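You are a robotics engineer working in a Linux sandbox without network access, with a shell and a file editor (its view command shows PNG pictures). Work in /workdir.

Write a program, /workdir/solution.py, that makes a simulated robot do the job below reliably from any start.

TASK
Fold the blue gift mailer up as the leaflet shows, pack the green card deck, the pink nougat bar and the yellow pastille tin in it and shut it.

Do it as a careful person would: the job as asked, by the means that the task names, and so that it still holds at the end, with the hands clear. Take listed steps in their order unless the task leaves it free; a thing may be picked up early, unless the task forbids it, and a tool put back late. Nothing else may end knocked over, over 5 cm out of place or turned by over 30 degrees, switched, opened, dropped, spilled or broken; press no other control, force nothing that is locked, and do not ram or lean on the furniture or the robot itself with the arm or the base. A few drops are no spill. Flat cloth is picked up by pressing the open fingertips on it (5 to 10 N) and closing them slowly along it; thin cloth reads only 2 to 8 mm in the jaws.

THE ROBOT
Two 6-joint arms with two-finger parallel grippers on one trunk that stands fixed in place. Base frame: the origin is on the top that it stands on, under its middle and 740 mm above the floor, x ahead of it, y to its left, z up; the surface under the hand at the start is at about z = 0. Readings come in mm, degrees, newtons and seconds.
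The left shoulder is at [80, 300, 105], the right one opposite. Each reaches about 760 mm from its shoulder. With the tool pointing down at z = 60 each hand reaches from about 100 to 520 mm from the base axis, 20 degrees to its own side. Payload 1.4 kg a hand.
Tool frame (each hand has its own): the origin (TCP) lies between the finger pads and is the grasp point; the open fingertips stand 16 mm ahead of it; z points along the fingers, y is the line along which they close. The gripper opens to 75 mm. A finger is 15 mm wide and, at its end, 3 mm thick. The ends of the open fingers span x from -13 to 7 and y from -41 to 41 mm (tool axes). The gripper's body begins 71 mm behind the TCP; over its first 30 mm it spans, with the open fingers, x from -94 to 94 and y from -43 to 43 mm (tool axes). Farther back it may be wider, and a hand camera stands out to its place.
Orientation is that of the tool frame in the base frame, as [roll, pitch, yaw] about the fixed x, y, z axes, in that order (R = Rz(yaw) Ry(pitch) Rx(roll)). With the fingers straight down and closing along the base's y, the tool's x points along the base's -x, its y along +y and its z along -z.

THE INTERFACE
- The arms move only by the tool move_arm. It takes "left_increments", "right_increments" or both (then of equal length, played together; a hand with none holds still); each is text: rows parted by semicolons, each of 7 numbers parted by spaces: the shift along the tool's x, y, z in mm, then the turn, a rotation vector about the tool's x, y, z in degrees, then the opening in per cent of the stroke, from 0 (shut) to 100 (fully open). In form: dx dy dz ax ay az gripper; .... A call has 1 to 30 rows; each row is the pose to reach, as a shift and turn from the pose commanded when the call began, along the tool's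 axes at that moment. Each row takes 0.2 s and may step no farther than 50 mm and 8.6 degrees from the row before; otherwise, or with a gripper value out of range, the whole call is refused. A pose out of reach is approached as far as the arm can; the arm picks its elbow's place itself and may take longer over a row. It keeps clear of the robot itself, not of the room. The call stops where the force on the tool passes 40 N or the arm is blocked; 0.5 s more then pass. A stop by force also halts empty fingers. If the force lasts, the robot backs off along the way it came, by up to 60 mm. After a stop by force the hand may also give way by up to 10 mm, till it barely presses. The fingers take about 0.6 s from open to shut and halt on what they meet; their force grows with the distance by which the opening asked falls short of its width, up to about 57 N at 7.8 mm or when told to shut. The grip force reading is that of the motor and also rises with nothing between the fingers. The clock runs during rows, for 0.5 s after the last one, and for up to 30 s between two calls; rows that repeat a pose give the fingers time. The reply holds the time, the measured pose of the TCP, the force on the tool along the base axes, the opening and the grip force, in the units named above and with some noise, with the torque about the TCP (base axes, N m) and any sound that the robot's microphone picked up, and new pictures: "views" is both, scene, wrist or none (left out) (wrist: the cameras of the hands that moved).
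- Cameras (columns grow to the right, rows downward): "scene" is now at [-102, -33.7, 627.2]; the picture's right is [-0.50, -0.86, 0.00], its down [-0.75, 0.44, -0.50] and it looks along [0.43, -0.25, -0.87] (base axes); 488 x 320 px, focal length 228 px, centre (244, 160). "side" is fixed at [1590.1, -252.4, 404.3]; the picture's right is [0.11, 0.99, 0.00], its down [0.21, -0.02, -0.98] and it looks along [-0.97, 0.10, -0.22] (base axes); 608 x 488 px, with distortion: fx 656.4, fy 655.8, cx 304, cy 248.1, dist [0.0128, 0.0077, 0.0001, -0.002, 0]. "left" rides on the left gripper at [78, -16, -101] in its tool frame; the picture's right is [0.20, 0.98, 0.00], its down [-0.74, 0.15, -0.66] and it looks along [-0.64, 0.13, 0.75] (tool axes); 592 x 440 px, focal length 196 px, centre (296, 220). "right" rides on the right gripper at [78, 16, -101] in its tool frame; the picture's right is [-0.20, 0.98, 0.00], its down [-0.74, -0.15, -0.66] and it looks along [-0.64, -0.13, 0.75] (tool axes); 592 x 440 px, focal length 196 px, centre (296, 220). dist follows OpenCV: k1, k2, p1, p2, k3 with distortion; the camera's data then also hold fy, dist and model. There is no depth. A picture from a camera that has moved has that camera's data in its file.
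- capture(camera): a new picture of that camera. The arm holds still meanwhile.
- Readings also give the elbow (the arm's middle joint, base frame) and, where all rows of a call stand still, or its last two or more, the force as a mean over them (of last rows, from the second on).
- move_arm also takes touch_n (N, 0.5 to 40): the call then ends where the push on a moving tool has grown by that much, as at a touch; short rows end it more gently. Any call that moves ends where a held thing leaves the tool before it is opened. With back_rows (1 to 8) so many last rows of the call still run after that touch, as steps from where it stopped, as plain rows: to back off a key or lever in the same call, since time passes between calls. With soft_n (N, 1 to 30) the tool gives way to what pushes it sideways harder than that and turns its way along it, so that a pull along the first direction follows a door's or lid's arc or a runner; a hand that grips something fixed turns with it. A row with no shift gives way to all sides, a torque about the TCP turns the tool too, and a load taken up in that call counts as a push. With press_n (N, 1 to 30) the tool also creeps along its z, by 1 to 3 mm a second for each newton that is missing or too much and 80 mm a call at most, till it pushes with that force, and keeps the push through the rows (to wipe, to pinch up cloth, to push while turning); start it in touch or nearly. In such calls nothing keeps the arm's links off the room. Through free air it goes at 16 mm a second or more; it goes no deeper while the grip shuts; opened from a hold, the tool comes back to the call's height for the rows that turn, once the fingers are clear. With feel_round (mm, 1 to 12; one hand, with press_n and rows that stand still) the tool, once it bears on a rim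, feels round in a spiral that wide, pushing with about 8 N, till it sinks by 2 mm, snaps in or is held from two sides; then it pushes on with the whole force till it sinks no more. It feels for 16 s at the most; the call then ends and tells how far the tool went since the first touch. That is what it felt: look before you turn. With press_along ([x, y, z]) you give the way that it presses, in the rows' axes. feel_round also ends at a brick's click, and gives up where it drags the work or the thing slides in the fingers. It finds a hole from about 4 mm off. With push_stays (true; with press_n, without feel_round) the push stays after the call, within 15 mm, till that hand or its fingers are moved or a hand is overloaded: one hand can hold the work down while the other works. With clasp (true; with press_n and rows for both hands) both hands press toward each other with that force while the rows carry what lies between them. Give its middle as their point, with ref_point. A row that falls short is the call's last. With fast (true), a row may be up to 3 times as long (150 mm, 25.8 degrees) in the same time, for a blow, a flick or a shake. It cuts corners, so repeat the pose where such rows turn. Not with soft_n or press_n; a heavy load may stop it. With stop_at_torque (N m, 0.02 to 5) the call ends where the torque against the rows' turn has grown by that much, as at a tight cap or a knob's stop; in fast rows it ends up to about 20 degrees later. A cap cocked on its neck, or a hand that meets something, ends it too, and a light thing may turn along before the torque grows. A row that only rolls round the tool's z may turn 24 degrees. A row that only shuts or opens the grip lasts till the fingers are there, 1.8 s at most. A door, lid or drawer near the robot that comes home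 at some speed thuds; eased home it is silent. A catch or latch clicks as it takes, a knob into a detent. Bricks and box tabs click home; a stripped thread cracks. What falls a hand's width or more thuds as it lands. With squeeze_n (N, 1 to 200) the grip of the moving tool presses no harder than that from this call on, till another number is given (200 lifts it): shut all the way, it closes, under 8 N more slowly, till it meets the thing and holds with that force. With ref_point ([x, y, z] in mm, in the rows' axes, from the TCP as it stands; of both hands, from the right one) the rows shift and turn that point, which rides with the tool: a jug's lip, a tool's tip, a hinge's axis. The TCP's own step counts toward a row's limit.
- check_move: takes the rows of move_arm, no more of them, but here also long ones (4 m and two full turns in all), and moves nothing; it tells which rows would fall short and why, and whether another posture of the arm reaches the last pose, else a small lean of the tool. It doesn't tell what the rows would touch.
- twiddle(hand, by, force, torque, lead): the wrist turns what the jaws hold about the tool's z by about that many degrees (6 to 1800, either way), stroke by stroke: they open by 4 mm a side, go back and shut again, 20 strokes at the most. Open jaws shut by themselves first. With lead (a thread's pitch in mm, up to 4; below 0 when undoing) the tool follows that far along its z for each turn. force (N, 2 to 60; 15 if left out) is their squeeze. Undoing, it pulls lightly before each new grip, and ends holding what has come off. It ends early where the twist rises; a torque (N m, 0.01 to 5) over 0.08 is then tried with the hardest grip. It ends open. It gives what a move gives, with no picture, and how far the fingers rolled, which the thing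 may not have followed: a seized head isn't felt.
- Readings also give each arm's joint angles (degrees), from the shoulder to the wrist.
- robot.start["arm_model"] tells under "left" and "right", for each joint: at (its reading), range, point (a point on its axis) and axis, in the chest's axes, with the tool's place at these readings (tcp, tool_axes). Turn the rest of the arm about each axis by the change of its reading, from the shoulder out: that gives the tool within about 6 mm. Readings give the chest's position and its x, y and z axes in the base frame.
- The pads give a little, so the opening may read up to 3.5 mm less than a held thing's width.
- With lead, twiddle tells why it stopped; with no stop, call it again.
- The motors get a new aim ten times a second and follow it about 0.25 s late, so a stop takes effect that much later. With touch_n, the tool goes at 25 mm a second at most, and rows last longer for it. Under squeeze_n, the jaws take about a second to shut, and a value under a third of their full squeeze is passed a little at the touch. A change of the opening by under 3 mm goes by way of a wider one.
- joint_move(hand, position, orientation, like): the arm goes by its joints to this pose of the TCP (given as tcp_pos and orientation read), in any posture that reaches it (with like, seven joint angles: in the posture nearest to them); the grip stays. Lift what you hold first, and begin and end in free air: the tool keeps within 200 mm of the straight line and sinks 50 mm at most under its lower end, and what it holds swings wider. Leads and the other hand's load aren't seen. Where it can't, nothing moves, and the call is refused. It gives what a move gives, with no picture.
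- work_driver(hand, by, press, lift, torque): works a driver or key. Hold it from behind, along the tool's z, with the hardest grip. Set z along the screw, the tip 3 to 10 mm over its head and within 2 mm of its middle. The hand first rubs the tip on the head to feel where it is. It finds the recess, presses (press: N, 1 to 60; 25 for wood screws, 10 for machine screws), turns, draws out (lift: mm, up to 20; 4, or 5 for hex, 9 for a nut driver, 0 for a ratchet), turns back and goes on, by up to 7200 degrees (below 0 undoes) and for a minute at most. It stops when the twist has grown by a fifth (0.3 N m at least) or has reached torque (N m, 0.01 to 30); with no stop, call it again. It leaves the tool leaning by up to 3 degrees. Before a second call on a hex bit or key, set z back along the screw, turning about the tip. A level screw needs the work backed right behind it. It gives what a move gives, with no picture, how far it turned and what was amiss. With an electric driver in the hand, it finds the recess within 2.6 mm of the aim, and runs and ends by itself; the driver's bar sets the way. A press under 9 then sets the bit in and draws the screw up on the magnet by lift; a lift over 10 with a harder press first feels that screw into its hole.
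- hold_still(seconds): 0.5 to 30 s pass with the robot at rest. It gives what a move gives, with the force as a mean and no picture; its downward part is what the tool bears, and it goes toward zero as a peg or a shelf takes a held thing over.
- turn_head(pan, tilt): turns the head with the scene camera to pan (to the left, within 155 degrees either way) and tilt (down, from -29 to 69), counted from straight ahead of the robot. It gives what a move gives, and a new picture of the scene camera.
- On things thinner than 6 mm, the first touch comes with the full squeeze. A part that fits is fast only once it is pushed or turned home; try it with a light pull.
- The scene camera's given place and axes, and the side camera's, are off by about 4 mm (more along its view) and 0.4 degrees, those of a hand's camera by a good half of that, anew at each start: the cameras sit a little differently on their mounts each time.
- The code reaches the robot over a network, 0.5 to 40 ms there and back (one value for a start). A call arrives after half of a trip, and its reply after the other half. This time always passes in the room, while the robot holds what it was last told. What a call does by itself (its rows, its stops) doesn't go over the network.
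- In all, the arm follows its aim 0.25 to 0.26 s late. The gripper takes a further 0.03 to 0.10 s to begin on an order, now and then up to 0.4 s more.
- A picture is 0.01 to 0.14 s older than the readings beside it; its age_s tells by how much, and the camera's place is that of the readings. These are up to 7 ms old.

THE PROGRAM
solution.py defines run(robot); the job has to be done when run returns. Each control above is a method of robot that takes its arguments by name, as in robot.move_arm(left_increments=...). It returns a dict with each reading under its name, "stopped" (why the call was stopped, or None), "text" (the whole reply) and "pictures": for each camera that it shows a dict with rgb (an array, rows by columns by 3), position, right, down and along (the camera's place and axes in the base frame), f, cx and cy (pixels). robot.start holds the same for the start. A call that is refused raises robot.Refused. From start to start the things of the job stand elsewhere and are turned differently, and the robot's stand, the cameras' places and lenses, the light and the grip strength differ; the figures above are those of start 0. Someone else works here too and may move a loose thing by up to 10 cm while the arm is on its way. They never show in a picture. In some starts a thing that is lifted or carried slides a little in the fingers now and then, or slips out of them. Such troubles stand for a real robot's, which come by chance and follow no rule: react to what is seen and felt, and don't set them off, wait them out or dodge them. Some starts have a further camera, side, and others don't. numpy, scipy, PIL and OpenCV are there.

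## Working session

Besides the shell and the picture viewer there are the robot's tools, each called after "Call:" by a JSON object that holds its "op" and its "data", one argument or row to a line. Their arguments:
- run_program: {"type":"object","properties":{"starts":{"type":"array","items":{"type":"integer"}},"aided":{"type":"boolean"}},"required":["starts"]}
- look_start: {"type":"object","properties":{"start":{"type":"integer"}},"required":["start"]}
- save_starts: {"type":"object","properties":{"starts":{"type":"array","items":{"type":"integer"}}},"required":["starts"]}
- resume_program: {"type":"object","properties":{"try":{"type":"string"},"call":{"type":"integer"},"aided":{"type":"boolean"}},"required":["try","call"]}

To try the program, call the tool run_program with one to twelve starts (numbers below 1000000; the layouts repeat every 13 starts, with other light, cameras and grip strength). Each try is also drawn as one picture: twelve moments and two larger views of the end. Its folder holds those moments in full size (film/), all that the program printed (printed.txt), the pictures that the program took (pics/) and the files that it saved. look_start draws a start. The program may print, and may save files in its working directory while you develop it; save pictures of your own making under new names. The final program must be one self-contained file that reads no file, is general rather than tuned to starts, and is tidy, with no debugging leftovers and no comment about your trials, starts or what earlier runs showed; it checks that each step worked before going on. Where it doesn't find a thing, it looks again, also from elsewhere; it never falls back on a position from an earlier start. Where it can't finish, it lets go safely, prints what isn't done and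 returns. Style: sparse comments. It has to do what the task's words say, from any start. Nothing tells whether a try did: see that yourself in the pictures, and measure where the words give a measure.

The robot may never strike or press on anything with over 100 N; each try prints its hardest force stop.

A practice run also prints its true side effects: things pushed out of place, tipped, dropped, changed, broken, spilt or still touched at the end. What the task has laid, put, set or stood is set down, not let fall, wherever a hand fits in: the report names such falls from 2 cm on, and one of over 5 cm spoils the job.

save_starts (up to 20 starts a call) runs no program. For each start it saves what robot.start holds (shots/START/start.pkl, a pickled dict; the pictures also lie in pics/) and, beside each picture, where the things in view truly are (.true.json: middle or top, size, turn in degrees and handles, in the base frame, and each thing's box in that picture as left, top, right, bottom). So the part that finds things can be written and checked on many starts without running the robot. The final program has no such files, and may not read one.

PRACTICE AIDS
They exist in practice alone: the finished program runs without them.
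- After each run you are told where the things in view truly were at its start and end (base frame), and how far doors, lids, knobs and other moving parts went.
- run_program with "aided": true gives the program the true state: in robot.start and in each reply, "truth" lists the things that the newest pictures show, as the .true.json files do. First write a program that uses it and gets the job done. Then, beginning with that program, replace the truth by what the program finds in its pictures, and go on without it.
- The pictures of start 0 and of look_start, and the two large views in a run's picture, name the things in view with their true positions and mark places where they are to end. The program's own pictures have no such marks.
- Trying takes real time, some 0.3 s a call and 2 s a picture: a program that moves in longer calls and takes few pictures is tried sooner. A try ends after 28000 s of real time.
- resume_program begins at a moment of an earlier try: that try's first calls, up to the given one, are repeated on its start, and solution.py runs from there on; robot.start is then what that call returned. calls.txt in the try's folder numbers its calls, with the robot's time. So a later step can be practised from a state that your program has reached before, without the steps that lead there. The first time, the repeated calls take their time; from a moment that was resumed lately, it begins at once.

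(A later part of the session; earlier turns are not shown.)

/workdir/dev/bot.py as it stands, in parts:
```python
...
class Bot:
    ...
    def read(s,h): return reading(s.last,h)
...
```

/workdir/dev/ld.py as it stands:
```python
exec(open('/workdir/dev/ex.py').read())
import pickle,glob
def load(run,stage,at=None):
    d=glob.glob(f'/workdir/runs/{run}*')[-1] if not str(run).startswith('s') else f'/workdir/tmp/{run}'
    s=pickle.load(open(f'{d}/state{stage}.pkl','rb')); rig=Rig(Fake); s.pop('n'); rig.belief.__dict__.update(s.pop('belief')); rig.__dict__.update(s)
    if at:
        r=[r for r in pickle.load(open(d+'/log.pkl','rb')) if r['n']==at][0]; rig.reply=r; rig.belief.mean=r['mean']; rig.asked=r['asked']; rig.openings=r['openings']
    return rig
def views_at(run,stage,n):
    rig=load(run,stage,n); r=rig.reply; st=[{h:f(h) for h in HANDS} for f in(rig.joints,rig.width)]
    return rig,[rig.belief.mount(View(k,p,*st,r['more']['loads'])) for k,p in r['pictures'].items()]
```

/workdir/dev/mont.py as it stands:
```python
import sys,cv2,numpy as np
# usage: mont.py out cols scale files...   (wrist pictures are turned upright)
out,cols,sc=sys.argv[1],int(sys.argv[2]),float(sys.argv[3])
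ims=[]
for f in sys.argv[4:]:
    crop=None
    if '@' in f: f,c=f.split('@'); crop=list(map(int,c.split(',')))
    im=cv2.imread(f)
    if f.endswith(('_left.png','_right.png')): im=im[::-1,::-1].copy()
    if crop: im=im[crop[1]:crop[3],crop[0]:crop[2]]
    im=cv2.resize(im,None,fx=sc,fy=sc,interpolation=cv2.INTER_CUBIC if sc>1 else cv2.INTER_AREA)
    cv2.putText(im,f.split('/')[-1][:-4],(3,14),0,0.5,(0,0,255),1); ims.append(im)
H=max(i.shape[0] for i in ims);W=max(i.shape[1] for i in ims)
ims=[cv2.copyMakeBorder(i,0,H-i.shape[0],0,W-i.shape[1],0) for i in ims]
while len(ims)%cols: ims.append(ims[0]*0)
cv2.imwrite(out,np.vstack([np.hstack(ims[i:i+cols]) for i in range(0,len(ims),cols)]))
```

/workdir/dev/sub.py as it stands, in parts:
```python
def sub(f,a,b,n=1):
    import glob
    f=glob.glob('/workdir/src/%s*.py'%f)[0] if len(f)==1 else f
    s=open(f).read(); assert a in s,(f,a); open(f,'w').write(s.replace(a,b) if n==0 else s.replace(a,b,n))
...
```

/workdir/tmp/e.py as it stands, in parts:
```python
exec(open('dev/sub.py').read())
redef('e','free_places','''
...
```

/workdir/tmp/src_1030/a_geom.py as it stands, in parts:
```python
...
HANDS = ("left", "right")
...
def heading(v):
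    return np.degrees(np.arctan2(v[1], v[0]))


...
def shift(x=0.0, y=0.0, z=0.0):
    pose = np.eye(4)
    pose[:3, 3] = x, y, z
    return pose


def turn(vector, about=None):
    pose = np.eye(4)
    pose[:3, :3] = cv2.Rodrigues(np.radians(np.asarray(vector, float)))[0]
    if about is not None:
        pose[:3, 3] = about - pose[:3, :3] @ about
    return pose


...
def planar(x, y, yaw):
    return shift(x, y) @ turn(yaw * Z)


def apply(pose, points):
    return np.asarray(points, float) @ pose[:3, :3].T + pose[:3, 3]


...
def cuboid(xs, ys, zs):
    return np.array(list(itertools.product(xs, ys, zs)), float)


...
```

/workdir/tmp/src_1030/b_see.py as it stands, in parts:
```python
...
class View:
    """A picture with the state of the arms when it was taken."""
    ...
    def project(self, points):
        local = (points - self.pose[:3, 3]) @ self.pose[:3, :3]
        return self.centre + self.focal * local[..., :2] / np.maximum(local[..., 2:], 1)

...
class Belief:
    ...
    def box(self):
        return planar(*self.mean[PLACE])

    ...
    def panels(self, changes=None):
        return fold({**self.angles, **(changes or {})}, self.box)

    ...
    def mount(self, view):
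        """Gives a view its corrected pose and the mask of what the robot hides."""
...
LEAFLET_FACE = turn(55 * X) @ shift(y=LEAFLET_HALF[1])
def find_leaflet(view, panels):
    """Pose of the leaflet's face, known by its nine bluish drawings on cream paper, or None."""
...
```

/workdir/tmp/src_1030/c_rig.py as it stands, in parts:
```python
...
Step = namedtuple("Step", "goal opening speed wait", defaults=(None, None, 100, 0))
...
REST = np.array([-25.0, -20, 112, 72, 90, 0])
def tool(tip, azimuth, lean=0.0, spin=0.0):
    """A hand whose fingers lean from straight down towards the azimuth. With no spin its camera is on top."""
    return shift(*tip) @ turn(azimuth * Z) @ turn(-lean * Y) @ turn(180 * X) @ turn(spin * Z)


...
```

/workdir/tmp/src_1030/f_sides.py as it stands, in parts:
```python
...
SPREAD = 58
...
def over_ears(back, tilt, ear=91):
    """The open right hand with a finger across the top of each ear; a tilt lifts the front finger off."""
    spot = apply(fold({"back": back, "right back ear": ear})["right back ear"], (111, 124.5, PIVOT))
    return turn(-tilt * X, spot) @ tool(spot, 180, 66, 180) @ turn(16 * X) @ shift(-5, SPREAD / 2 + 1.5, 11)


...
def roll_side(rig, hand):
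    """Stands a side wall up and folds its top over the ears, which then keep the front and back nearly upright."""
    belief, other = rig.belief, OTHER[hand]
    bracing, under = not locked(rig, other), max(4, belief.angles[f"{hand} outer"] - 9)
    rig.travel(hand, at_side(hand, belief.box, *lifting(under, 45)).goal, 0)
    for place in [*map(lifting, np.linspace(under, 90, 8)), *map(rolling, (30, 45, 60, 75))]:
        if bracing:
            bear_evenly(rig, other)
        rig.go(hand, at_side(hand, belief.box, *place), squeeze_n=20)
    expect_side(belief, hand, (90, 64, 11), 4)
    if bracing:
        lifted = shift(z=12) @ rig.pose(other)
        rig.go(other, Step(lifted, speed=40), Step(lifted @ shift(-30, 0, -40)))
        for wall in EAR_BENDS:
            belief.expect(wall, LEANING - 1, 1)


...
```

```bash
cd /workdir && sed -n 25,60p dev/sim.py | cut -c1-260; sed -n 92,110p dev/sim.py | cut -c1-240; cat dev/rp.py; rm -f tmp/a.png; python dev/mont.py tmp/a.png 3 0.8 runs/081_start42/ov_229_*.jpg
```

```text
    def __init__(s,seed,err=1.,mu=1.2,mut=.5,soft=.09,keep=.57,jit=0):
        s.rng=r=np.random.default_rng(seed); s.L=L=layout(seed%13); st=pickle.load(open(f'/workdir/shots/{seed%13}/start.pkl','rb')); s.G=[]; meshes=[]; s.soft=soft; s.keep=keep
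        for n in list(ITEMS)+['blue gift mailer']: L[n]=L[n]+jit*r.uniform(-1,1,3)*([12,12,180] if n in ITEMS else [6,6,2])
        def geom(body,V,col,kind,name,mass=.05,mu=mut,edge=None):
            i=len(s.G); s.G.append((body,faces(V),col,edge,name)); meshes.append(f'<mesh name="m{i}" vertex="{fmt(V/1000)}"/>')
            ct,ca={'L':(1,2|4|8),'R':(2,1|4|8),'card':(4,15),'room':(8,7),'none':(0,0)}[kind]
            return f'<geom name="{name}#{i}" type="mesh" mesh="m{i}" mass="{mass}" contype="{ct}" conaffinity="{ca}" friction="{mu} .003 .0001" condim="{4 if mu>1 else 3}"/>'
        W=geom('world',apply(planar(*L['table']),cuboid((-530,530),(-310,310),(-30,0))),(165,163,156),'none','tablev')
        W+=f'<geom name="table#" type="box" size=".53 .31 .015" pos="{fmt([L["table"][0]/1000,L["table"][1]/1000,-.015])}" euler="0 0 {np.radians(L["table"][2])}" contype="8" conaffinity="7" friction="{mut}"/>'
        W+=geom('world',apply(planar(*L['mailer leaflet']),[(x,y,z) for x in(-210,210) for y,z in((-96,0),(96,0),(96,240),(78.4,249))]),(170,162,148),'room','leaflet')
        for x,y in itertools.product((-134,0,134),(48,138,222)): W+=geom('world',apply(planar(*L['mailer leaflet'])@shift(y=-96)@turn(55*X),cuboid((x-40,x+40),(y-28,y+28),(0,1))),(70,90,125),'none','ink')
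        W+=geom('world',np.array([p+[14*cos(a),14*sin(a),4] for p in(20*X,np.array([-175,0,580])) for a in range(0,360,45)]),(95,103,125),'room','mast')
        s.E={}; act=''
        for h in HANDS:
            g=SIGN[h]; k=h[0].upper(); s.E[h]=E=dict(dq=r.normal(0,[.6,.8,.8,1.8,1.5,1.5])*err,cam=shift(*r.normal(0,1.4,3)*err)@turn(r.normal(0,.15,3)*err))
            Z0=np.array([0,0,0,0,90,0.]); C=links(h,Z0); A=arm_shapes(h,Z0); loc=lambda i,j:apply(inv(C[j]),A[i])*[.85,.85,1]; dark=(62,62,62)
            H=hand_shapes(h,0); fing=''
            for j,d in enumerate((1,-1)):
                fing+=f'<body name="{h}f{j}" gravcomp="1"><joint name="{h}f{j}" type="slide" axis="0 {d} 0" range="-.001 .0385" damping="60" armature="1"/>'+geom(f'{h}f{j}',H[2*j][:12],dark,k,k+'fin',.02,mu)+geom(f'{h}f{j}',H[2*j][8:],dark,k,k+'fin',.02,mu)+ge
            hand=f'<body name="{h}tip" gravcomp="1" pos="{fmt(WRIST_TO_TIP/1000)}">'+''.join(geom(h+'tip',V,dark,k,k+n,m,mu) for V,n,m in zip(H[4:],('hous','cyl','cam','stalk'),(.25,.4,.05,.01)))+fing+'</body>'
            spec=[(shoulder(h)+r.normal(0,[8,4,4])*err,g*Z,''),([20,0,0],Y,geom(h+'1',loc(0,0),(225,220,215),k,k+'upper',1)),([0,0,UPPER],Y,geom(h+'2',loc(1,1),dark,k,k+'elbow',.4)+geom(h+'2',loc(2,1),(225,220,215),k,k+'fore',.6)),(FORE,Y,geom(h+'3',loc(3,2),d
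            W+=geom('world',A[4],dark,'none','foot')
            for i,(p,a,ge) in enumerate(spec):
                W+=f'<body name="{h}{i}" gravcomp="1" pos="{fmt(np.array(p)/1000)}" euler="{fmt(r.normal(0,.002,3)*err)}"><joint name="{h}{i}" axis="{fmt(a)}" armature=".03" frictionloss="{[.5,.5,.5,.08,.04,.04][i]}"/>'+(ge or '<inertial pos="0 0 0" mass=".1" 
                kp=[300,400,440,17,14,12][i]; act+=f'<position joint="{h}{i}" kp="{kp}" kv="{kp*.08}"/>'
            W+='</body>'*6; act+=f'<position joint="{h}f0" kp="29000" forcerange="-114 114"/>'
        def panel(n):
            V=PANELS[n][3]; area=cv2.contourArea(V[:,:2].astype(np.float32))
            x=geom(n,np.vstack([V-[0,0,1.5],V+[0,0,1.5]]),(52,92,145),'card',n,area*4.5e-7,edge=(140,125,105))
            if 'inner' in n:
                for y in(-29,29): x+=geom(n,cuboid(np.array([243,246])*SIGN[n.split()[0]],(y-10,y+10),(0,3)),(230,230,230),'none','tab',1e-6)
            for c in CREASES:
                if PANELS[c][0]==n: x+=f'<body name="{c}"><joint name="{c}" pos="{fmt(PANELS[c][1]/1000)}" axis="{fmt(PANELS[c][2])}" range="-1.6 2.46" damping=".004" armature="4e-5"/>'+panel(c)+'</body>'
            return x
        free=lambda n,p,g:f'<body name="{n}" pos="{p[0]/1000} {p[1]/1000} 0" euler="0 0 {np.radians(p[2])}"><freejoint name="{n}"/>{g}</body>'
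        W+=free('base',L['blue gift mailer'],panel('base'))
        if hasattr(s,'tmu'):
            g=s.m.geom('table#'); g.priority=1; g.friction[0]=s.tmu; del s.tmu
        m,d=s.m,s.d; th=d.qpos[s.cq]; s.peak=np.maximum(s.peak,abs(th)); y=.148
        k=np.where(s.peak<y,.5,.074/(.45*s.peak+.081))
        lo=np.sign(th)*np.maximum(abs(th)-y,0)*.49; s.rest=np.where(th>0,np.maximum(s.rest,lo-(s.rest<0)*.5),np.minimum(s.rest,lo+(s.rest>0)*.5))
        s.rest+=np.where((s.peak>y)&(.61*(th-.148)>s.rest),.61*(th-.148)-s.rest,0)*.02/1.5
        for c,j in zip(CREASES,s.cj):
            if 'ear' in c: m.jnt_range[j,1]=2.95
        m.jnt_stiffness[s.cj]=k*s.wid*getattr(s,'stiff',1); m.qpos_spring[s.cq]=s.rest; m.dof_frictionloss[s.cd]=.002*s.wid
        if all(s.lock.values()): m.dof_frictionloss[s.cd[:2]]=getattr(s,'stuck',.002)
        for h in HANDS:
            b=d.body(h+' inner'); Ti=s.body(h+' inner'); B=s.body('base'); p=apply(inv(B)@Ti,[SIGN[h]*243.5,0,1.5])
            if not s.lock[h] and abs(abs(p[0])-86.4)<2.5 and p[2]<6.5: s.lock[h]=True; s.sound.append('click, click')
            if s.lock[h]:
                for c in('outer','top','inner'): i=CREASES.index(f'{h} {c}'); m.jnt_stiffness[s.cj[i]]=3; m.qpos_spring[s.cq[i]]=np.pi/2
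        for i,h in enumerate(HANDS):
            s.qf[h]+=(s.q[h]-s.qf[h])*.2; s.gf[h]+=np.clip((s.g[h] or -6)-s.gf[h],-2.5 if s.gf[h]>7 else -.6,2.5)
            d.ctrl[7*i:7*i+6]=s.rad(h,s.qf[h]); d.ctrl[7*i+6]=s.gf[h]/2000
        mujoco.mj_step(m,d,10)
"""exec(open('dev/rp.py').read()); rig=replica(seed,stage)"""
import sys,glob,pickle,os
os.environ['OMP_NUM_THREADS']=os.environ['OPENBLAS_NUM_THREADS']='1'
sys.path.insert(0,'/workdir/dev'); import sim
for f in sorted(glob.glob('/workdir/src/*.py')): exec(compile(open(f).read(),f,'exec'))
np.set_printoptions(precision=1,suppress=True,linewidth=200)
def replica(seed,stage):
    d=f'/workdir/tmp/s{seed}'; s=sim.Sim.__new__(sim.Sim); s.__dict__=pickle.load(open(f'{d}/sim{stage}.pkl','rb')); s.start=s.reply(); rig=Rig(s)
    st=pickle.load(open(f'{d}/state{stage}.pkl','rb')); st.pop('n'); rig.belief.__dict__.update(st.pop('belief')); rig.__dict__.update(st); return rig
def xy(T): return np.r_[T[:2,3],heading(T[:,0])].round()
def gaps(rig,hand,T,op=0):
    q,m=rig.belief.aim(hand,T); b=arm_balls(hand,q,T,op)[:-6]
    f=min(fixture_gap(rig,x[None,:3])-x[3] for x in b)
    return '%d/%d/%d/%d'%(m,body_gap(hand,q),min(99,fixture_gap(rig,apply(links(hand,q)[3],[(-55,0,10)]))-48),min(99,f))
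```

View /workdir/tmp/a.png

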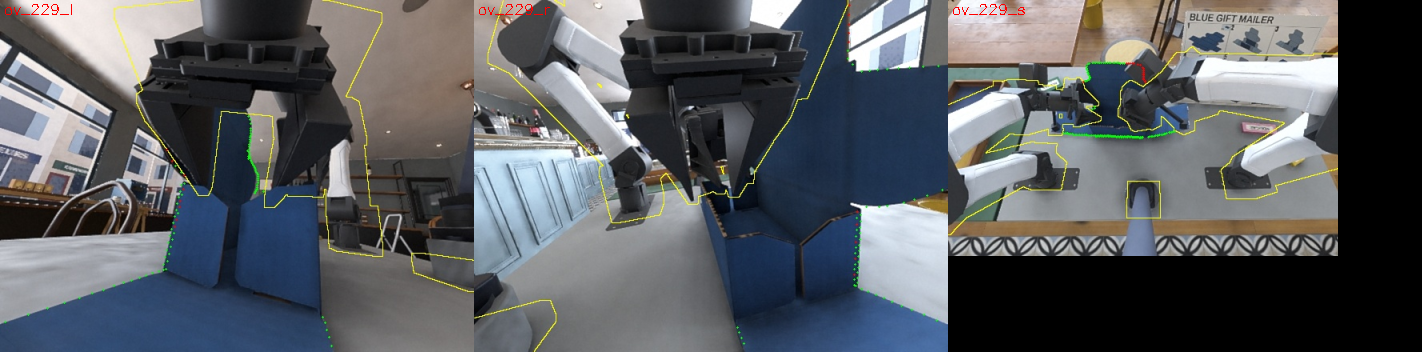

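```bash
cd /workdir && sed -n 86,92p dev/sim.py | cut -c1-240; time ./rs 3 6 6 tries=1 moves=1 fmu=.3 stiff=1.3; sed -n '/brace_walls/,/lock_side/p' tmp/s3/out.txt | grep -v ' fit ' | cut -c1-120
```

```text
            for n in ITEMS: b=s.m.body(n); f=getattr(s,'light',.45)/getattr(s,'lit',1); b.mass*=f; b.inertia*=f
            s.lit=getattr(s,'light',.45)
        if hasattr(s,'fmu'):
            for i in range(s.m.ngeom):
                if 'fin' in s.m.geom(i).name: s.m.geom_friction[i,0]=s.fmu; s.m.geom_priority[i]=2
            del s.fmu
        if hasattr(s,'tmu'):
failed
 > brace_walls left call 205 t347
  m 206 t348 r d[2 2 1] F[ 1  3 -1] o2.9 | 247 36 2 -92 0 F89
  m 207 t352 l d[ 0  1 -1] F[ 0 -3  0] o58.0 | 246 36 2 -92 0 rfe82
  m 210 t355 l d[ 4 -4  7] F[ 1 -1  4] o58.0 | 246 35 2 -92 0 B68 lfe80 lbe81 ro20
  m 211 t356 l d[  6 -10  16] F[ 0 -1  8] o57.9 | 247 36 2 -92 0 lfe69
  m 212 t357 r d[1 1 0] F[-2  0  2] o34.0 | 247 38 18 -92 10 F79 B72 lfe61 lbe84 lo10 ro22
RETRY ['fold_side:292', 'raise_side:207', 'brace_walls:152', 'check:77'] the mailer is not as it should be box [244.1  3
> recover  call 215 t357
 m 216 t359 l d[0 0 0] F[ 0  1 -1] o73.1 | 237 51 2 -100 0 F75 lfe91 lo0
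 m 217 t361 r d[0 0 0] F[ 1  1 -2] o49.0 | 237 51 2 -100 0
 m 218 t364 l d[1 0 0] F[4 0 0] o73.1 | 237 51 2 -100 0
 m 219 t368 r d[ 1  0 -1] F[ 2 -1  0] o49.0 | 237 51 2 -100 0
  hits {'Rfin-front': 6, 'Lfin-left back ear': 6, 'Lfin-left front ear': 10}
FAILED ['run:75'] Trouble('the mailer is not as it should be')
end t368.2 {} box [234.9  49.4 -99.6] t0 F 89/76 B 72/71 lfe 96/91 lbe 85/84 rfe 95/81 rbe 84/85 ro 1/22 rt 44/-0 ri 6/-
items ([422.6, 368.8, 8.0], -0.6, 0) ([229.0, -412.0, 8.0], 85.0, 0) ([-4.1, -509.3, 8.0], 0.2, 0)
real	0m52.418s
user	0m51.981s
sys	0m0.107s
```

```bash
cd /workdir && cat dev/sub.py; python - <<'E'
exec(open('dev/sub.py').read())
sub('f','tool(spot, 180, 66, 180) @ turn(16 * X) @ shift(-5, SPREAD / 2 + 1.5, 11)','tool(spot, 164, 55) @ shift(12, -SPREAD / 2 - 1.5, 11)')
sub('f','Step(lifted @ shift(-30, 0, -40))','Step(lifted @ shift(z=-50))')
E
for s in 3 10; do (./rs $s 6 6 tries=1 moves=1 fmu=.3 stiff=1.3 >/dev/null) & done; wait; for s in 3 10; do sed -n '/brace_walls/,/lock_side/p' tmp/s$s/out.txt | cut -c1-120; done; ./br 3 10; ./sum 3 10
```

```text
def sub(f,a,b,n=1):
    import glob
    f=glob.glob('/workdir/src/%s*.py'%f)[0] if len(f)==1 else f
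    s=open(f).read(); assert a in s,(f,a); open(f,'w').write(s.replace(a,b) if n==0 else s.replace(a,b,n))
def redef(f,name,text):
    import glob,re
    f=glob.glob('/workdir/src/%s*.py'%f)[0]
    s=open(f).read(); m=re.search(r'^def %s\(.*?(?=^\S|\Z)'%name,s,re.S|re.M); assert m,name
    tail=m[0][len(m[0].rstrip()):]
    open(f,'w').write(s[:m.start()]+(text.strip('\n')+tail if text else '')+s[m.end():])
 > brace_walls left call 205 t348
  m 206 t349 r d[ 2  0 -1] F[ 1  3 -1] o2.9 | 264 123 2 -110 0 F89
  m 207 t353 l d[-1  1  0] F[ 0 -3  0] o58.0 | 263 123 2 -110 1
  fit 209 lr 0.97 box [ 259.9  121.4 -109.8] t1 r[-3.5 -0.2  1. ] F 89/89 B 71/72 lfe 96/93 lbe 86/85 rfe 96/83 rbe 86/8
  m 210 t355 l d[ 7 -7 15] F[2 0 8] o58.1 | 262 122 2 -110 0 B90 lbe92 ro19
  m 211 t356 l d[  7 -14  26] F[ 0  0 11] o58.0 | 262 122 2 -110 0
  m 212 t357 l d[  6 -14  27] F[ 0 -1 14] o58.0 | 262 122 2 -110 0
  m 213 t358 l d[  6 -13  27] F[ 1  0 12] o58.0 | 262 122 2 -110 0
  m 214 t358 l d[  6 -13  27] F[ 1  1 14] o58.0 | 262 122 2 -110 0
  m 215 t359 l d[  5 -14  28] F[ 1 -2 12] o57.9 | 262 122 2 -110 0
  m 216 t360 l d[  5 -14  28] F[ 2 -1 14] o57.9 | 262 122 2 -110 0 lfe96
  m 217 t361 r d[1 0 0] F[ 1 -1  0] o34.0 | 262 122 2 -110 0 lbe90
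  fit 220 lrs 0.94 box [ 259.8  121.2 -109.9] t0 r[-2.1  0.1  0.4] F 90/90 B 90/90 lfe 96/96 lbe 85/90 rfe 96/83 rbe 86/
   hits {'Rfin-front': 4, 'Lfin-left back ear': 14, 'Lfin-left front ear': 9}
> roll_side right call 220 t361
 m 221 t366 r d[0 0 1] F[0 0 2] o0.0 | 263 122 2 -110 0
 m 222 t368 r d[-1 -1  0] F[ 0 -2  4] o0.0 | 263 122 2 -110 0 ro26 rt2 ri2
 m 223 t368 r d[0 0 0] F[ 0 -2  1] o0.0 | 263 122 2 -110 0 ro32
 m 224 t369 r d[ 1 -1 -1] F[ 0  0 -1] o0.0 | 263 122 2 -110 0 lfe98 lbe91 rfe86 rbe87 ro38
 m 225 t370 r d[ 0 -1 -1] F[2 2 1] o0.0 | 263 122 2 -110 0 ro44 rt4 ri3
 m 226 t371 r d[-1 -1 -1] F[ 0 -1 -1] o16.7 | 263 122 2 -110 0 rfe87 ro53
 m 227 t372 r d[-1 -1 -2] F[0 1 1] o43.2 | 263 122 2 -110 0 rbe89 ro64
 m 228 t374 r d[ 0 -1 -1] F[-4  0 -1] o69.6 | 263 123 2 -110 0 rfe89 ro76
 m 229 t374 r d[-1 -1 -3] F[-1 -2 -2] o72.0 | 263 123 2 -110 0 ro87
 m 230 t376 r d[ 1 -2 -1] F[-2 -7  2] o72.2 | 263 123 2 -110 0 lfe100 ro90 rt27 ri8
 m 231 t377 r d[ 1 -1  0] F[ 0 -3  2] o72.0 | 263 123 2 -110 0 rt40
 m 232 t378 r d[ 1 -1  1] F[-4 -2  1] o70.8 | 264 123 2 -110 0 rt52
 m 233 t379 r d[ 1 -1  1] F[ 1 -1  2] o68.7 | 264 123 2 -110 0 rt66 ri10
 m 234 t381 l d[1 0 0] F[ 0 -1 -2] o58.0 | 264 124 2 -110 0 F84 B84 lfe93 lbe86
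  hits {'Lfin-left front ear': 9, 'Lfin-left back ear': 9, 'Rfin-right inner': 4, 'Rfin-right outer': 6}
> lock_side right call 234 t381
 > brace_walls left call 199 t341
  m 200 t343 r d[2 2 1] F[2 0 0] o2.9 | 268 65 2 -92 0 F89
  m 201 t347 l d[0 1 0] F[0 1 2] o58.0 | 266 65 2 -92 1
  fit 203 lr 0.94 box [265.5  63.9 -92.1] t1 r[-2.9 -0.2  0.1] F 89/89 B 71/72 lfe 96/94 lbe 86/86 rfe 92/84 rbe 88/86 r
  m 204 t349 l d[ 7 -5 15] F[2 0 8] o58.1 | 266 65 2 -92 0 B90 lbe91 ro22
  m 205 t350 l d[  8 -12  28] F[ 2  0 16] o58.0 | 267 65 2 -92 0
  m 206 t351 l d[  8 -12  28] F[ 0 -1 13] o58.0 | 267 65 2 -92 0
  m 207 t351 l d[  7 -12  28] F[-1 -2 13] o58.0 | 267 65 2 -92 0
  m 208 t352 l d[  7 -12  29] F[-1  0 14] o57.9 | 267 65 2 -92 0
  m 209 t353 l d[  6 -13  29] F[ 2 -1 15] o57.9 | 267 65 2 -92 0
  m 210 t354 r d[ 1  0 -1] F[ 1  0 -1] o34.0 | 267 65 2 -92 0
  fit 213 lrs 0.98 box [266.1  63.4 -92. ] t0 r[-2.5 -0.2  0.2] F 89/89 B 90/90 lfe 96/96 lbe 86/91 rfe 92/84 rbe 88/85 
   hits {'Rfin-front': 4, 'Lfin-left back ear': 14, 'Lfin-left front ear': 8}
> roll_side right call 213 t354
 m 214 t358 r d[0 0 1] F[ 1 -1  1] o0.0 | 267 65 2 -92 0 lfe97
 m 215 t359 r d[ 0 -1  0] F[0 0 1] o0.0 | 267 65 2 -92 0
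 m 216 t360 l d[  6 -13  29] F[ 1 -2 14] o58.0 | 267 65 2 -92 0 lfe99
 m 217 t361 r d[ 1 -1 -2] F[-2 -2 -2] o0.0 | 267 65 2 -92 0 ro28
 m 218 t362 r d[ 1 -1 -1] F[1 0 1] o0.0 | 267 65 2 -92 0 lfe101 ro35 rt2 ri2
 m 219 t363 r d[ 1 -1 -2] F[-3  0  0] o0.0 | 267 66 2 -92 0 rfe87 ro44
 m 220 t364 r d[ 0 -1 -1] F[ 0  0 -2] o18.7 | 267 66 2 -92 0 rbe88 ro54 rt4 ri3
 m 221 t365 r d[ 0 -1 -1] F[ 0 -1  0] o44.5 | 267 66 2 -92 0 rfe88 ro65
 m 222 t365 r d[ 0 -1 -1] F[ 0 -1  0] o70.2 | 267 66 2 -92 0 lbe93 ro76
 m 223 t366 r d[ 0 -1 -1] F[1 0 0] o72.0 | 267 66 2 -92 0 lfe103 ro86
 m 224 t367 r d[ 1 -1  0] F[ 1 -2  0] o72.1 | 267 66 2 -92 0 rfe90 rbe90 ro90 rt24 ri8
 m 225 t369 r d[ 1 -1  0] F[-1 -4  2] o72.0 | 267 66 2 -92 0 rt38
 m 226 t370 r d[ 2 -1  0] F[-4 -3  1] o70.8 | 267 66 2 -92 0 lfe104 rt52
 m 227 t371 r d[ 2 -1  1] F[-2  0  2] o68.7 | 267 66 2 -92 0 rt66
 m 228 t373 l d[ 0  0 -1] F[1 0 2] o58.0 | 267 67 2 -92 0 F84 B84 lfe95 lbe85
  hits {'Lfin-left front ear': 12, 'Lfin-left back ear': 10, 'Rfin-right inner': 2, 'Rfin-right outer': 5}
> lock_side right call 228 t373
3:|6 e25 r(237,29,-94) e16 r(259,121,-110) !r[ 67 28 93 57 116 87] 79 other 2 !r[ 67 28 93 57 117 87 ] 81 other 2 !r[ 67 28 93 57 117 86] 79 other 2 
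10:|6 e25 r(253,53,-99) e16 r(264,62,-93) 
3: 6 call 264 t425 cpu63 ALL DONE
10: 6 call 257 t417 cpu55 ALL DONE
```

```bash
cd /workdir && for d in runs/081_*; do echo $d $(ls -l --time-style=+%T $d/pics/000_scene.png $d/state1.pkl $d/log.pkl 2>/dev/null| awk '{print $6}') $(du -sm $d | cut -f1); done; df -h /workdir | tail -1; sed -n '/== done 8/,/== done 11/p' runs/081_start49/out.txt | cut -c1-150 | head -50; sed -n '/== done 0/,/== done 1/p' runs/081_start42/out.txt | cut -c1-150 | sed -n 12,32p
```

```text
runs/081_start39 10:37:28 00:00:00 10:30:35 75
runs/081_start41 10:44:03 00:00:00 10:30:28 88
runs/081_start42 10:49:51 00:00:00 10:30:18 115
runs/081_start49 11:04:58 00:00:00 10:30:32 181
/dev/vda        252G  5.3G   76G   7% /
== done 8 call 339 t698 cpu11
== 9 pack the green card deck
> pack green card deck call 339 t698
 > pick green card deck call 339 t698
  m 340 t703 l d[0 1 0] F[-2  0 -1] o74.5 | 249 4 2 -92 0
  m 342 t708 l d[ 0  0 -1] F[ 0  0 -2] o56.3 | 249 4 2 -92 0
 < pick left
 m 343 t714 l d[-1  0  1] F[-2  2 -2] o56.3 | 249 4 2 -92 0
 fit 345 sl 0.92 box [256.3   4.8 -91.2] err [7.3 0.8 0.8] z2 t0 F 85/87 B 83/84 lfe 97/90 lbe 88/89 lo 90/90 lt 90/89 li 90/90 rfe 96/90 rbe 95/90 rw
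 > set_down left [260.  15.   8.  89.] [247.  15. 115.  89.] 8 call 345 t714
  m 346 t715 l d[-1  0 -1] F[-1  2 -2] o56.3 | 249 4 2 -92 0
  m 347 t717 l d[1 0 2] F[1 1 3] o56.3 | 249 4 2 -91 0
  m 348 t720 l d[-1  0  0] F[-1  1 -2] o65.5 | 255 2 2 -91 0 F84
 < set_down True
 fit 350 ls 0.95 box [258.8   1.8 -91.1] err [ 3.8 -0.2 -0.1] z2 t0 F 85/84 B 83/84 lfe 97/89 lbe 88/89 lo 90/90 lt 90/89 li 90/90 rfe 96/90 rbe 95/90
== done 9 call 350 t720 cpu1
== 10 pack the pink nougat bar
> pack pink nougat bar call 350 t720
 > pick pink nougat bar call 350 t720
  m 351 t725 l d[ 0 -1  0] F[1 0 0] o65.5 | 255 2 2 -91 0
  m 352 t727 r d[0 1 1] F[0 0 1] o74.9 | 255 2 2 -91 0
  m 354 t732 r d[ 0  1 -1] F[ 0 -1  0] o30.4 | 255 2 2 -91 0
 < pick right
 !! 355 stopp stopped in row 2 (right hand): the held thing left the tool; the commanded pose is now the measured one
 m 355 t733 r d[   3 -315  -60] F[0 0 0] o0.0 | 255 2 2 -91 0
RETRY ['pack:2017', 'travel:931'] a move ended early: stopped in row 2 (right hand): the held thing left the tool; the commanded pose is now the measu
> recover  call 355 t733
 m 356 t734 l d[1 0 0] F[-1  0  0] o74.9 | 255 2 2 -91 0
 m 357 t736 r d[0 1 0] F[ 0 -1  0] o0.0 | 255 2 2 -91 0
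 m 358 t736 l d[1 0 0] F[ 0 -1 -1] o74.9 | 255 2 2 -91 0
 m 360 t739 r d[ 1  0 -1] F[0 1 0] o0.0 | 255 2 2 -91 0
 fit 364 slr 0.96 box [260.2   3.1 -90.7] err [5.2 1.1 0.3] z2 t0 F 85/84 B 83/84 lfe 97/89 lbe 88/89 lo 90/90 lt 90/89 li 90/90 rfe 96/89 rbe 95/89 r
> pack pink nougat bar call 364 t740
 > pick pink nougat bar call 364 t740
  > seek pink nougat bar call 364 t740
   m 365 t742 r d[0 0 0] F[0 0 1] o74.9 | 255 2 2 -91 0
  m 367 t744 r d[0 1 1] F[0 0 2] o74.9 | 255 2 2 -91 0
  m 369 t748 r d[ 0  0 -2] F[ 0  0 -2] o35.3 | 255 2 2 -91 0
 < pick right
 m 370 t754 r d[1 0 1] F[0 2 0] o35.3 | 255 2 2 -91 0
 fit 372 sr 0.89 box [259.4   4.8 -90.6] err [4.4 2.8 0.4] z2 t0 F 84/84 B 83/84 lfe 97/89 lbe 88/89 lo 90/90 lt 90/89 li 90/90 rfe 96/89 rbe 95/89 rw
 > set_down right [262.  -5.  24. -91.] [250.  -5. 115. -91.] 8 call 372 t754
  m 373 t755 r d[1 0 1] F[-1 -4 -4] o35.3 | 255 2 2 -91 0
  m 374 t758 r d[0 0 5] F[ 0  1 11] o35.3 | 255 2 2 -91 0
  m 375 t761 r d[ 0  1 -1] F[ 0  0 -1] o44.4 | 255 2 2 -91 0
 < set_down True
 fit 377 rs 0.96 box [259.6   2.6 -90.6] err [4.6 0.6 0.4] z2 t0 F 84/84 B 83/84 lfe 97/89 lbe 88/89 lo 90/90 lt 90/89 li 90/90 rfe 96/89 rbe 95/89 rw
== done 10 call 377 t761 cpu2
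== 11 pack the yellow pastille tin
> pack yellow pastille tin call 377 t761
 m 31 t89 l d[-1  0 -1] F[-1  0 -1] o73.3 | 184 52 2 -112 0
< set_down True
> pick yellow pastille tin ..  call 31 t89
 m 32 t93 l d[ 2  0 -1] F[2 0 2] o73.3 | 184 52 2 -112 0
 m 33 t98 r d[-1  0  0] F[2 0 0] o75.1 | 184 52 2 -112 0
 m 35 t102 r d[ 0 -1 -2] F[ 0  0 -1] o50.3 | 184 52 2 -112 0
< pick right
> set_down right [ 131. -495.    5. -150.] [ 131. -495.   55. -150.] 16 call 35 t102
 !! 36 stopp stopped in row 4 (right hand): the held thing left the tool; the commanded pose is now the measured one
 m 36 t104 r d[133 259  -1] F[-1  0  0] o19.2 | 184 52 2 -112 0
 m 37 t105 r d[-3  0  0] F[0 1 0] o66.6 | 184 52 2 -112 0
< set_down False
> seek yellow pastille tin call 37 t105
 m 38 t106 l d[1 0 1] F[1 0 1] o73.3 | 184 52 2 -112 0
 m 40 t112 r d[-2 -1 -1] F[-1  0 -1] o75.1 | 184 52 2 -112 0
> pick yellow pastille tin ..  call 42 t113
 m 43 t115 r d[1 2 4] F[-1  0  0] o75.1 | 184 52 2 -112 0
 m 45 t119 r d[ 0  0 -2] F[ 0 -1 -2] o49.2 | 184 52 2 -112 0
< pick right
> set_down right [ 131. -495.    5. -150.] [ 131. -495.   55. -150.] 16 call 45 t119
 m 46 t122 r d[-1  2 -1] F[0 1 0] o49.2 | 184 52 2 -112 0
```

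```bash
cd /workdir && sed -n 1,60p src/g_shut.py; python - <<'E'
import pickle
for d in('081_start42','081_start49','081_start41'):
    L=pickle.load(open(f'runs/{d}/log.pkl','rb')); old={}
    for r in L:
        for t in r.get('truth') or []:
            if 'gift' in t['name'] or 'centre' not in t: continue
            v=(*t['centre'],t.get('yaw'),t.get('tilt')); n=t['name'].split()[-1]
            if n in old and max(abs(a-b) for a,b in zip(v[:3],old[n]))>2 and (n=='leaflet' or d[-2:]=='42' and r['n']<45 or d[-2:]=='49' and 335<r['n']<365): print(d[-2:],r['n'],n,v)
            old[n]=v
E
```

```text
# ---------------------------------------------------------------- packing

PACK_PLACE = np.array([270.0, 0, -90])


def packing(grasp, level):
    """The hand's pose in the mailer's frame when it lays an item down at this level."""
    heel_room = 75 * max(0, grasp[2, 0]) * np.sign(grasp[0, 0])
    return shift(heel_room, 3, level) @ grasp


def move_to_packing(rig, enough=24):
    """Sets the mailer between the hands unless they reach its lid easily enough."""
    belief = rig.belief
    rooms = {hand: rig.room(hand, 60, rig.fixtures, REST, floor=-30) for hand in HANDS}
    poses = [*[on_wing(belief.angles, angle, WING_GRIP) for angle in (0, 50, WING_BEND)],
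             on_wing(belief.angles, 0, OVER_WING), packing(GRASPS[1], CARD),
             *[guiding(85, *state)[0] for state in ((0, 30, 138, 15), (0, 90, 138), (LOWERED,), (34, 60, 125, 14))]]

    def carrier(box):
        return rig.best(HANDS, lambda hand: grip_ease(rig, hand, [belief.box, box], LEANING)[0], 20)

    def ease(box):
        return min(carrier(box)[0],
                   *[rig.ease(hand, [box @ mirrored(hand, pose) for pose in poses], rooms[hand]) for hand in HANDS])

    if ease(belief.box) < enough and ease(place := place_near(rig, PACK_PLACE, ease, 30)) > ease(belief.box) + 3:
        hand = carrier(place)[1]
        rig.travel(OTHER[hand], REST)
        bring(rig, hand, place)
        let_go(rig, hand)


def shows_inside(views, box, name):
    """Whether much of an item's colour shows within the mailer's walls."""
    def share(view):
        within = view.cover([apply(box, cuboid((-80, 80), (-48, 48), (CARD, 60)))]) > view.hidden
        whole = view.cover([apply(box @ shift(z=20), item_corners(name))])
        return (item_mask(view, name) & within).sum() / (whole.sum() + 200)
    return max(map(share, views)) > 0.2


def pack(rig, name):
    """Lays an item in the mailer on top of those that are there."""
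    belief, level = rig.belief, CARD + sum(ITEMS[other][2] for other in rig.packed)
    hand = pick(rig, name)
    grasp = rig.grasps[hand]
    pose = packing(turn(180 * Z * (grasp[0, 0] * SIGN[hand] < 0)) @ grasp, level)
    over = turn(6 * X) @ shift(z=110 - level) @ pose
    rig.travel(hand, belief.box @ over)
    check(rig, "scene", hand, moved=3)
    set_down(rig, hand, belief.box @ pose, belief.box @ over, 8)
    views = check(rig, hand, "scene", moved=3)
    if not shows_inside(views, belief.box, name):
        raise Trouble(f"the {name} is not in the mailer")
    rig.packed.append(name)


42 28 deck (423.0, 190.0, 55.0, 55.0, 0)
42 29 deck (426.0, 366.0, 57.0, 120.0, 1)
42 30 deck (427.0, 366.0, 8.0, 120.0, 0)
42 35 tin (254.0, -215.0, 44.0, 125.0, 14)
42 36 tin (266.0, -248.0, 8.0, 157.0, 0)
49 25 leaflet (433.0, -260.0, 133.0, -88.0, 0)
49 123 leaflet (432.0, -284.0, 133.0, -87.0, 0)
49 342 deck (294.0, 434.0, 57.0, 180.0, 0)
49 343 deck (241.0, 5.0, 119.0, 88.0, 6)
49 347 deck (256.0, 6.0, 11.0, 89.0, 0)
49 348 deck (260.0, 5.0, 11.0, 90.0, 0)
49 354 bar (255.0, -321.0, 8.0, 1.0, 0)
```

```bash
cd /workdir && python - <<'E'
import pickle
L=pickle.load(open('runs/081_start49/log.pkl','rb'))
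print([(r['n'],int(t['centre'][1])) for r in L if r['n']<27 and r['n']>12 or 112<r['n']<126 for t in r.get('truth') or [] if 'leaflet' in t['name']])
E
grep -n " 1[12][0-9] " runs/081_start49/out.txt | grep "m 1[12][0-9] t\|call 1[12][0-9]" | cut -c1-130 | sed -n 5,16p
cat > tmp/t.py <<'E'
exec(open('/workdir/dev/ld.py').read())
L={r['n']:r for r in pickle.load(open('runs/081_start49/log.pkl','rb'))}
rig=load('081_start49',2,123); P=rig.fixtures[-1][0]@shift(z=60)@inv(LEAFLET_FACE); print(P[:3,3],heading(P[:,0]), apply(P,[(-210,0,0),(210,0,0)]),apply(planar(432,-257,-88),[(-210,-96,0),(210,-96,0)]))
for n in (24,25,122,123):
    for h in HANDS:
        a,b=L[n-1]['asked'][h],L[n]['asked'][h]
        if abs(a-b).max()>1:
            room=rig.room(h,L[n]['openings'][h],rig.fixtures[-1:],REST,floor=-99); print(n,h,a.round(),b.round(),[int(room(a+(b-a)*s)) for s in np.linspace(0,1,12)])
E
python tmp/t.py
```

```text
[(13, -257), (14, -257), (15, -257), (16, -257), (25, -260), (26, -260), (123, -284), (124, -284), (125, -284)]
125:m 115 t252 l d[ 1 -1  0] F[ 0  0 -1] o0.0 | 221 77 2 -79 0
126:> bring right [238.  64.   0. -93.] call 115 t252
127: m 116 t254 r d[ 1  0 -1] F[ 0 -1 -1] o33.9 | 221 77 2 -79 0
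129: m 118 t258 r d[2 0 0] F[ 0 -2  0] o2.8 | 221 77 2 -79 0
130: m 119 t259 r d[0 4 1] F[0 2 2] o2.8 | 232 71 2 -91 0 B44
132:m 122 t262 r d[-1  0 -1] F[-1 -1 -1] o33.6 | 232 71 2 -91 0
133:m 123 t265 r d[1 0 0] F[0 0 1] o51.8 | 232 71 2 -91 0
134:m 124 t266 r d[ 1 -1  1] F[0 1 0] o51.8 | 232 71 2 -91 0
135:m 125 t267 r d[-1  0  2] F[2 0 6] o51.8 | 232 71 2 -91 0
136:m 126 t268 r d[-1  0  4] F[ 2  2 17] o51.8 | 232 71 2 -91 0
137:m 127 t269 r d[-6  0  4] F[ 0 -1 10] o51.8 | 232 71 2 -91 0
138:m 128 t269 r d[-4  3  5] F[ 2  1 11] o51.8 | 232 71 2 -91 0
[ 343.9 -270.7    0. ] -89.0 [[ 340.2  -60.8    0. ]
 [ 347.6 -480.7    0. ]] [[ 328.7  -50.5    0. ]
 [ 343.4 -470.2    0. ]]
25 right [  69.   36.   67.   63.  101. -100.] [-25. -20. 112.  72.  90.   0.] [118, 77, 52, 5, -6, -2, 17, 43, 74, 106, 125, 92]
122 right [ 75.  -5. 128.  27.  96. -18.] [ 75.  -8. 119.  38.  95. -18.] [104, 108, 112, 116, 120, 125, 130, 134, 139, 145, 150, 155]
123 right [ 75.  -8. 119.  38.  95. -18.] [ 34.   8. 114.  59.  91.  34.] [155, 158, 139, 123, 110, 101, 94, 80, 67, 57, 50, 42]
```

```bash
cd /workdir && sed -n 400,440p src/b_see.py; cat > tmp/t.py <<'E'
exec(open('/workdir/dev/ld.py').read())
ims=[]
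for run in ('081_start41','081_start42','081_start49'):
    L={r['n']:r for r in pickle.load(open(f'runs/{run}/log.pkl','rb'))}
    t=[t for r in L.values() for t in r.get('truth') or [] if 'leaflet' in t['name']][0]; T=planar(*t['centre'][:2],t['yaw'])@shift(y=-96)
    b=[t for t in L[4]['truth'] if t['name']=='blue gift mailer'][0]
    rig=load(run,1); print(run,t['size'],'box err',rig.belief.box[:2,3]-b['centre'][:2])
    for n in (4,5,6,7):
        r=L[n]; st=[{h:np.delete(r[h+'_joint angles'],2) for h in HANDS},{h:r[h+'_opening'] for h in HANDS}]
        v=rig.belief.mount(View('scene',r['pictures']['scene'],*st,{})); P=find_leaflet(v,rig.belief.panels())
        F=P@inv(LEAFLET_FACE); print(n,(apply(F,[(-210,0,0),(210,0,0)])-apply(T,[(-210,0,0),(210,0,0)]))[:,:2].ravel())
        if n==6:
            im=cv2.resize(v.rgb[...,::-1].astype(np.uint8),None,fx=2.5,fy=2.5,interpolation=cv2.INTER_CUBIC)
            for Q,c in((P,(0,255,0)),(T@LEAFLET_FACE,(0,0,255))): cv2.polylines(im,[cv2.convexHull(np.int32(2.5*v.project(apply(Q,cuboid((-210,210),(-152,152),(0,))))+1.2))],True,c)
            ims.append(im[:480,350:870])
cv2.imwrite('tmp/a.png',np.hstack(ims))
E
rm -f tmp/a.png; python tmp/t.py
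```

```text
# The leaflet's face in a frame under the middle of its lower edge, with y to its back.
LEAFLET_HALF = np.array([210.0, 152, 6])
LEAFLET_FACE = turn(55 * X) @ shift(y=LEAFLET_HALF[1])


def find_leaflet(view, panels):
    """Pose of the leaflet's face, known by its nine bluish drawings on cream paper, or None."""
    warmth = -view.tint / (view.colour[..., 0] + view.colour[..., 2] + 1)
    paper = (warmth > 0.02) & (warmth < 0.11) & (view.colour[..., 0] > 80)
    ink = (warmth < -0.04) > cv2.dilate(view.card(panels), np.ones((5, 5), np.uint8))
    drawings = cuboid((-134, 0, 134), (-104, -14, 70), (0,))
    between = cuboid((-198, -67, 67, 198), (-142, -58, 26, 108), (0,))
    around = np.vstack([cuboid((-222, 222), (-120, 0, 120), (0,)), cuboid((-170, 0, 170), (-164, 164), (0,))])
    place = apply(view.pose, 700 * Z) * [1, 1, 0]
    for span, step, blur in (((500, 600, 180), (16, 16, 6), 3), ((24, 24, 6), (3, 3, 1), 2)):
        xs, ys, yaws = (np.arange(p - r, p + r, d) for p, r, d in zip(place, span, step))
        origins = cuboid(xs, ys, (0,))[:, None]

        def share(mask, spots):
            mask = cv2.GaussianBlur(np.float32(mask > view.hidden), (0, 0), blur)
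            return np.array([sample(mask, view.project(origins + apply(turn(yaw * Z) @ LEAFLET_FACE, spots))).mean(1)
                             for yaw in yaws])

        scores = share(ink, drawings) * (share(paper, between) - 0.7 * share(paper, around))
        i, j = np.unravel_index(scores.argmax(), scores.shape)
        place = np.r_[origins[j, 0, :2], yaws[i]]
    return planar(*place) @ LEAFLET_FACE if scores.max() > 0.1 else None


def find_table(views, panels):
    """Map of how far each cell lies inside the table's plain grey top."""
    top = np.zeros(GRID.shape[:2], bool)
    for view in views:
        colours, seen = view.colours_at(GRID, view.colour)
        smooth = ndimage.morphological_gradient(np.log(colours.mean(2) + 5), 3) < 0.12
        top |= ndimage.binary_opening(seen & smooth & (np.ptp(colours, axis=2) < 0.08 * colours.max(2)), np.ones((5, 5)))
    card = sample(views[0].card(panels), views[0].project(GRID)) > 0
    labels, _ = ndimage.label(top | ndimage.binary_dilation(card, iterations=6))
    top &= np.isin(labels, labels[card | (norm(GRID, axis=2) < 150)])
    hull = cv2.convexHull(np.argwhere(top | card)[:, ::-1].astype(np.int32))
    return CELL * ndimage.distance_transform_edt(cv2.fillConvexPoly(np.zeros(labels.shape, np.uint8), hull, 1))
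081_start41 [420.0, 193.0, 265.0] box err [4.7 0.4]
4 [  8.9  -2.8 -13.1  -2.2]
5 [  8.9  -2.8 -13.1  -2.2]
6 [ 0.1 -7.2  0.1 -7.2]
7 [  9.   -2.9 -13.   -2.3]
081_start42 [420.0, 193.0, 265.0] box err [-2.1  3.1]
4 [ 10.3   2.7 -11.6   4.8]
5 [ 10.3   2.8 -11.6   4.9]
6 [0.9 4.5 0.9 4.5]
7 [ 10.4   3.7 -11.5   5.8]
081_start49 [420.0, 193.0, 265.0] box err [ 4.8 -1.4]
4 [13.1 -4.8  5.7 -5. ]
5 [13.1 -4.8  5.7 -5. ]
6 [11.3 -8.6  4.  -8.8]
7 [13.1 -5.   5.7 -5.2]
```

View /workdir/tmp/a.png

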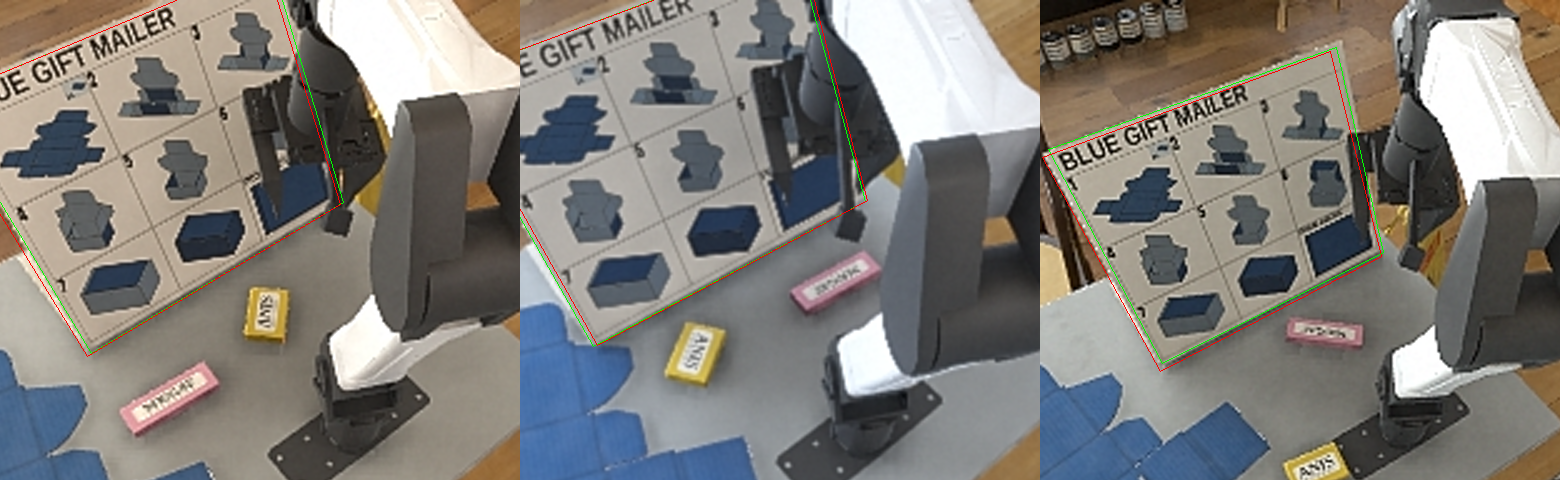

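```bash
cd /workdir && ls -t dev | head -30 | tr '\n' ' '; ls runs/*/probe*.pkl runs/*/*.npy 2>/dev/null; grep -l check_move dev/*.py; cat dev/$(ls -t dev | grep -i probe | head -1) | cut -c1-250 | head -50
```

```text
trace.py shorts.py sim.py x_arms2.py rp.py items.py ld.py cl.py x_p.py tab.py lg.py x_seat.py x_creep.py ex.py x_wall.py sub.py x_arms.py leaf4.pkl rel.py p2.py p1.py srch.py t8.py t9.py t7.py vt.py e10.py bot.py e9.py e8.py runs/012_start11/probe.pkl
runs/012_start12/probe.pkl
runs/012_start4/probe.pkl
runs/016_start3/probe2.pkl
runs/024_start3/probe.pkl
runs/037_start0/probe.pkl
runs/041_start3/probe.pkl
runs/080_start39/probe.pkl
dev/dry.py
dev/e1.py
dev/e10.py
dev/sim.py
dev/x_arms.py
dev/x_arms2.py
dev/x_wall.pycat: dev/: Is a directory
```

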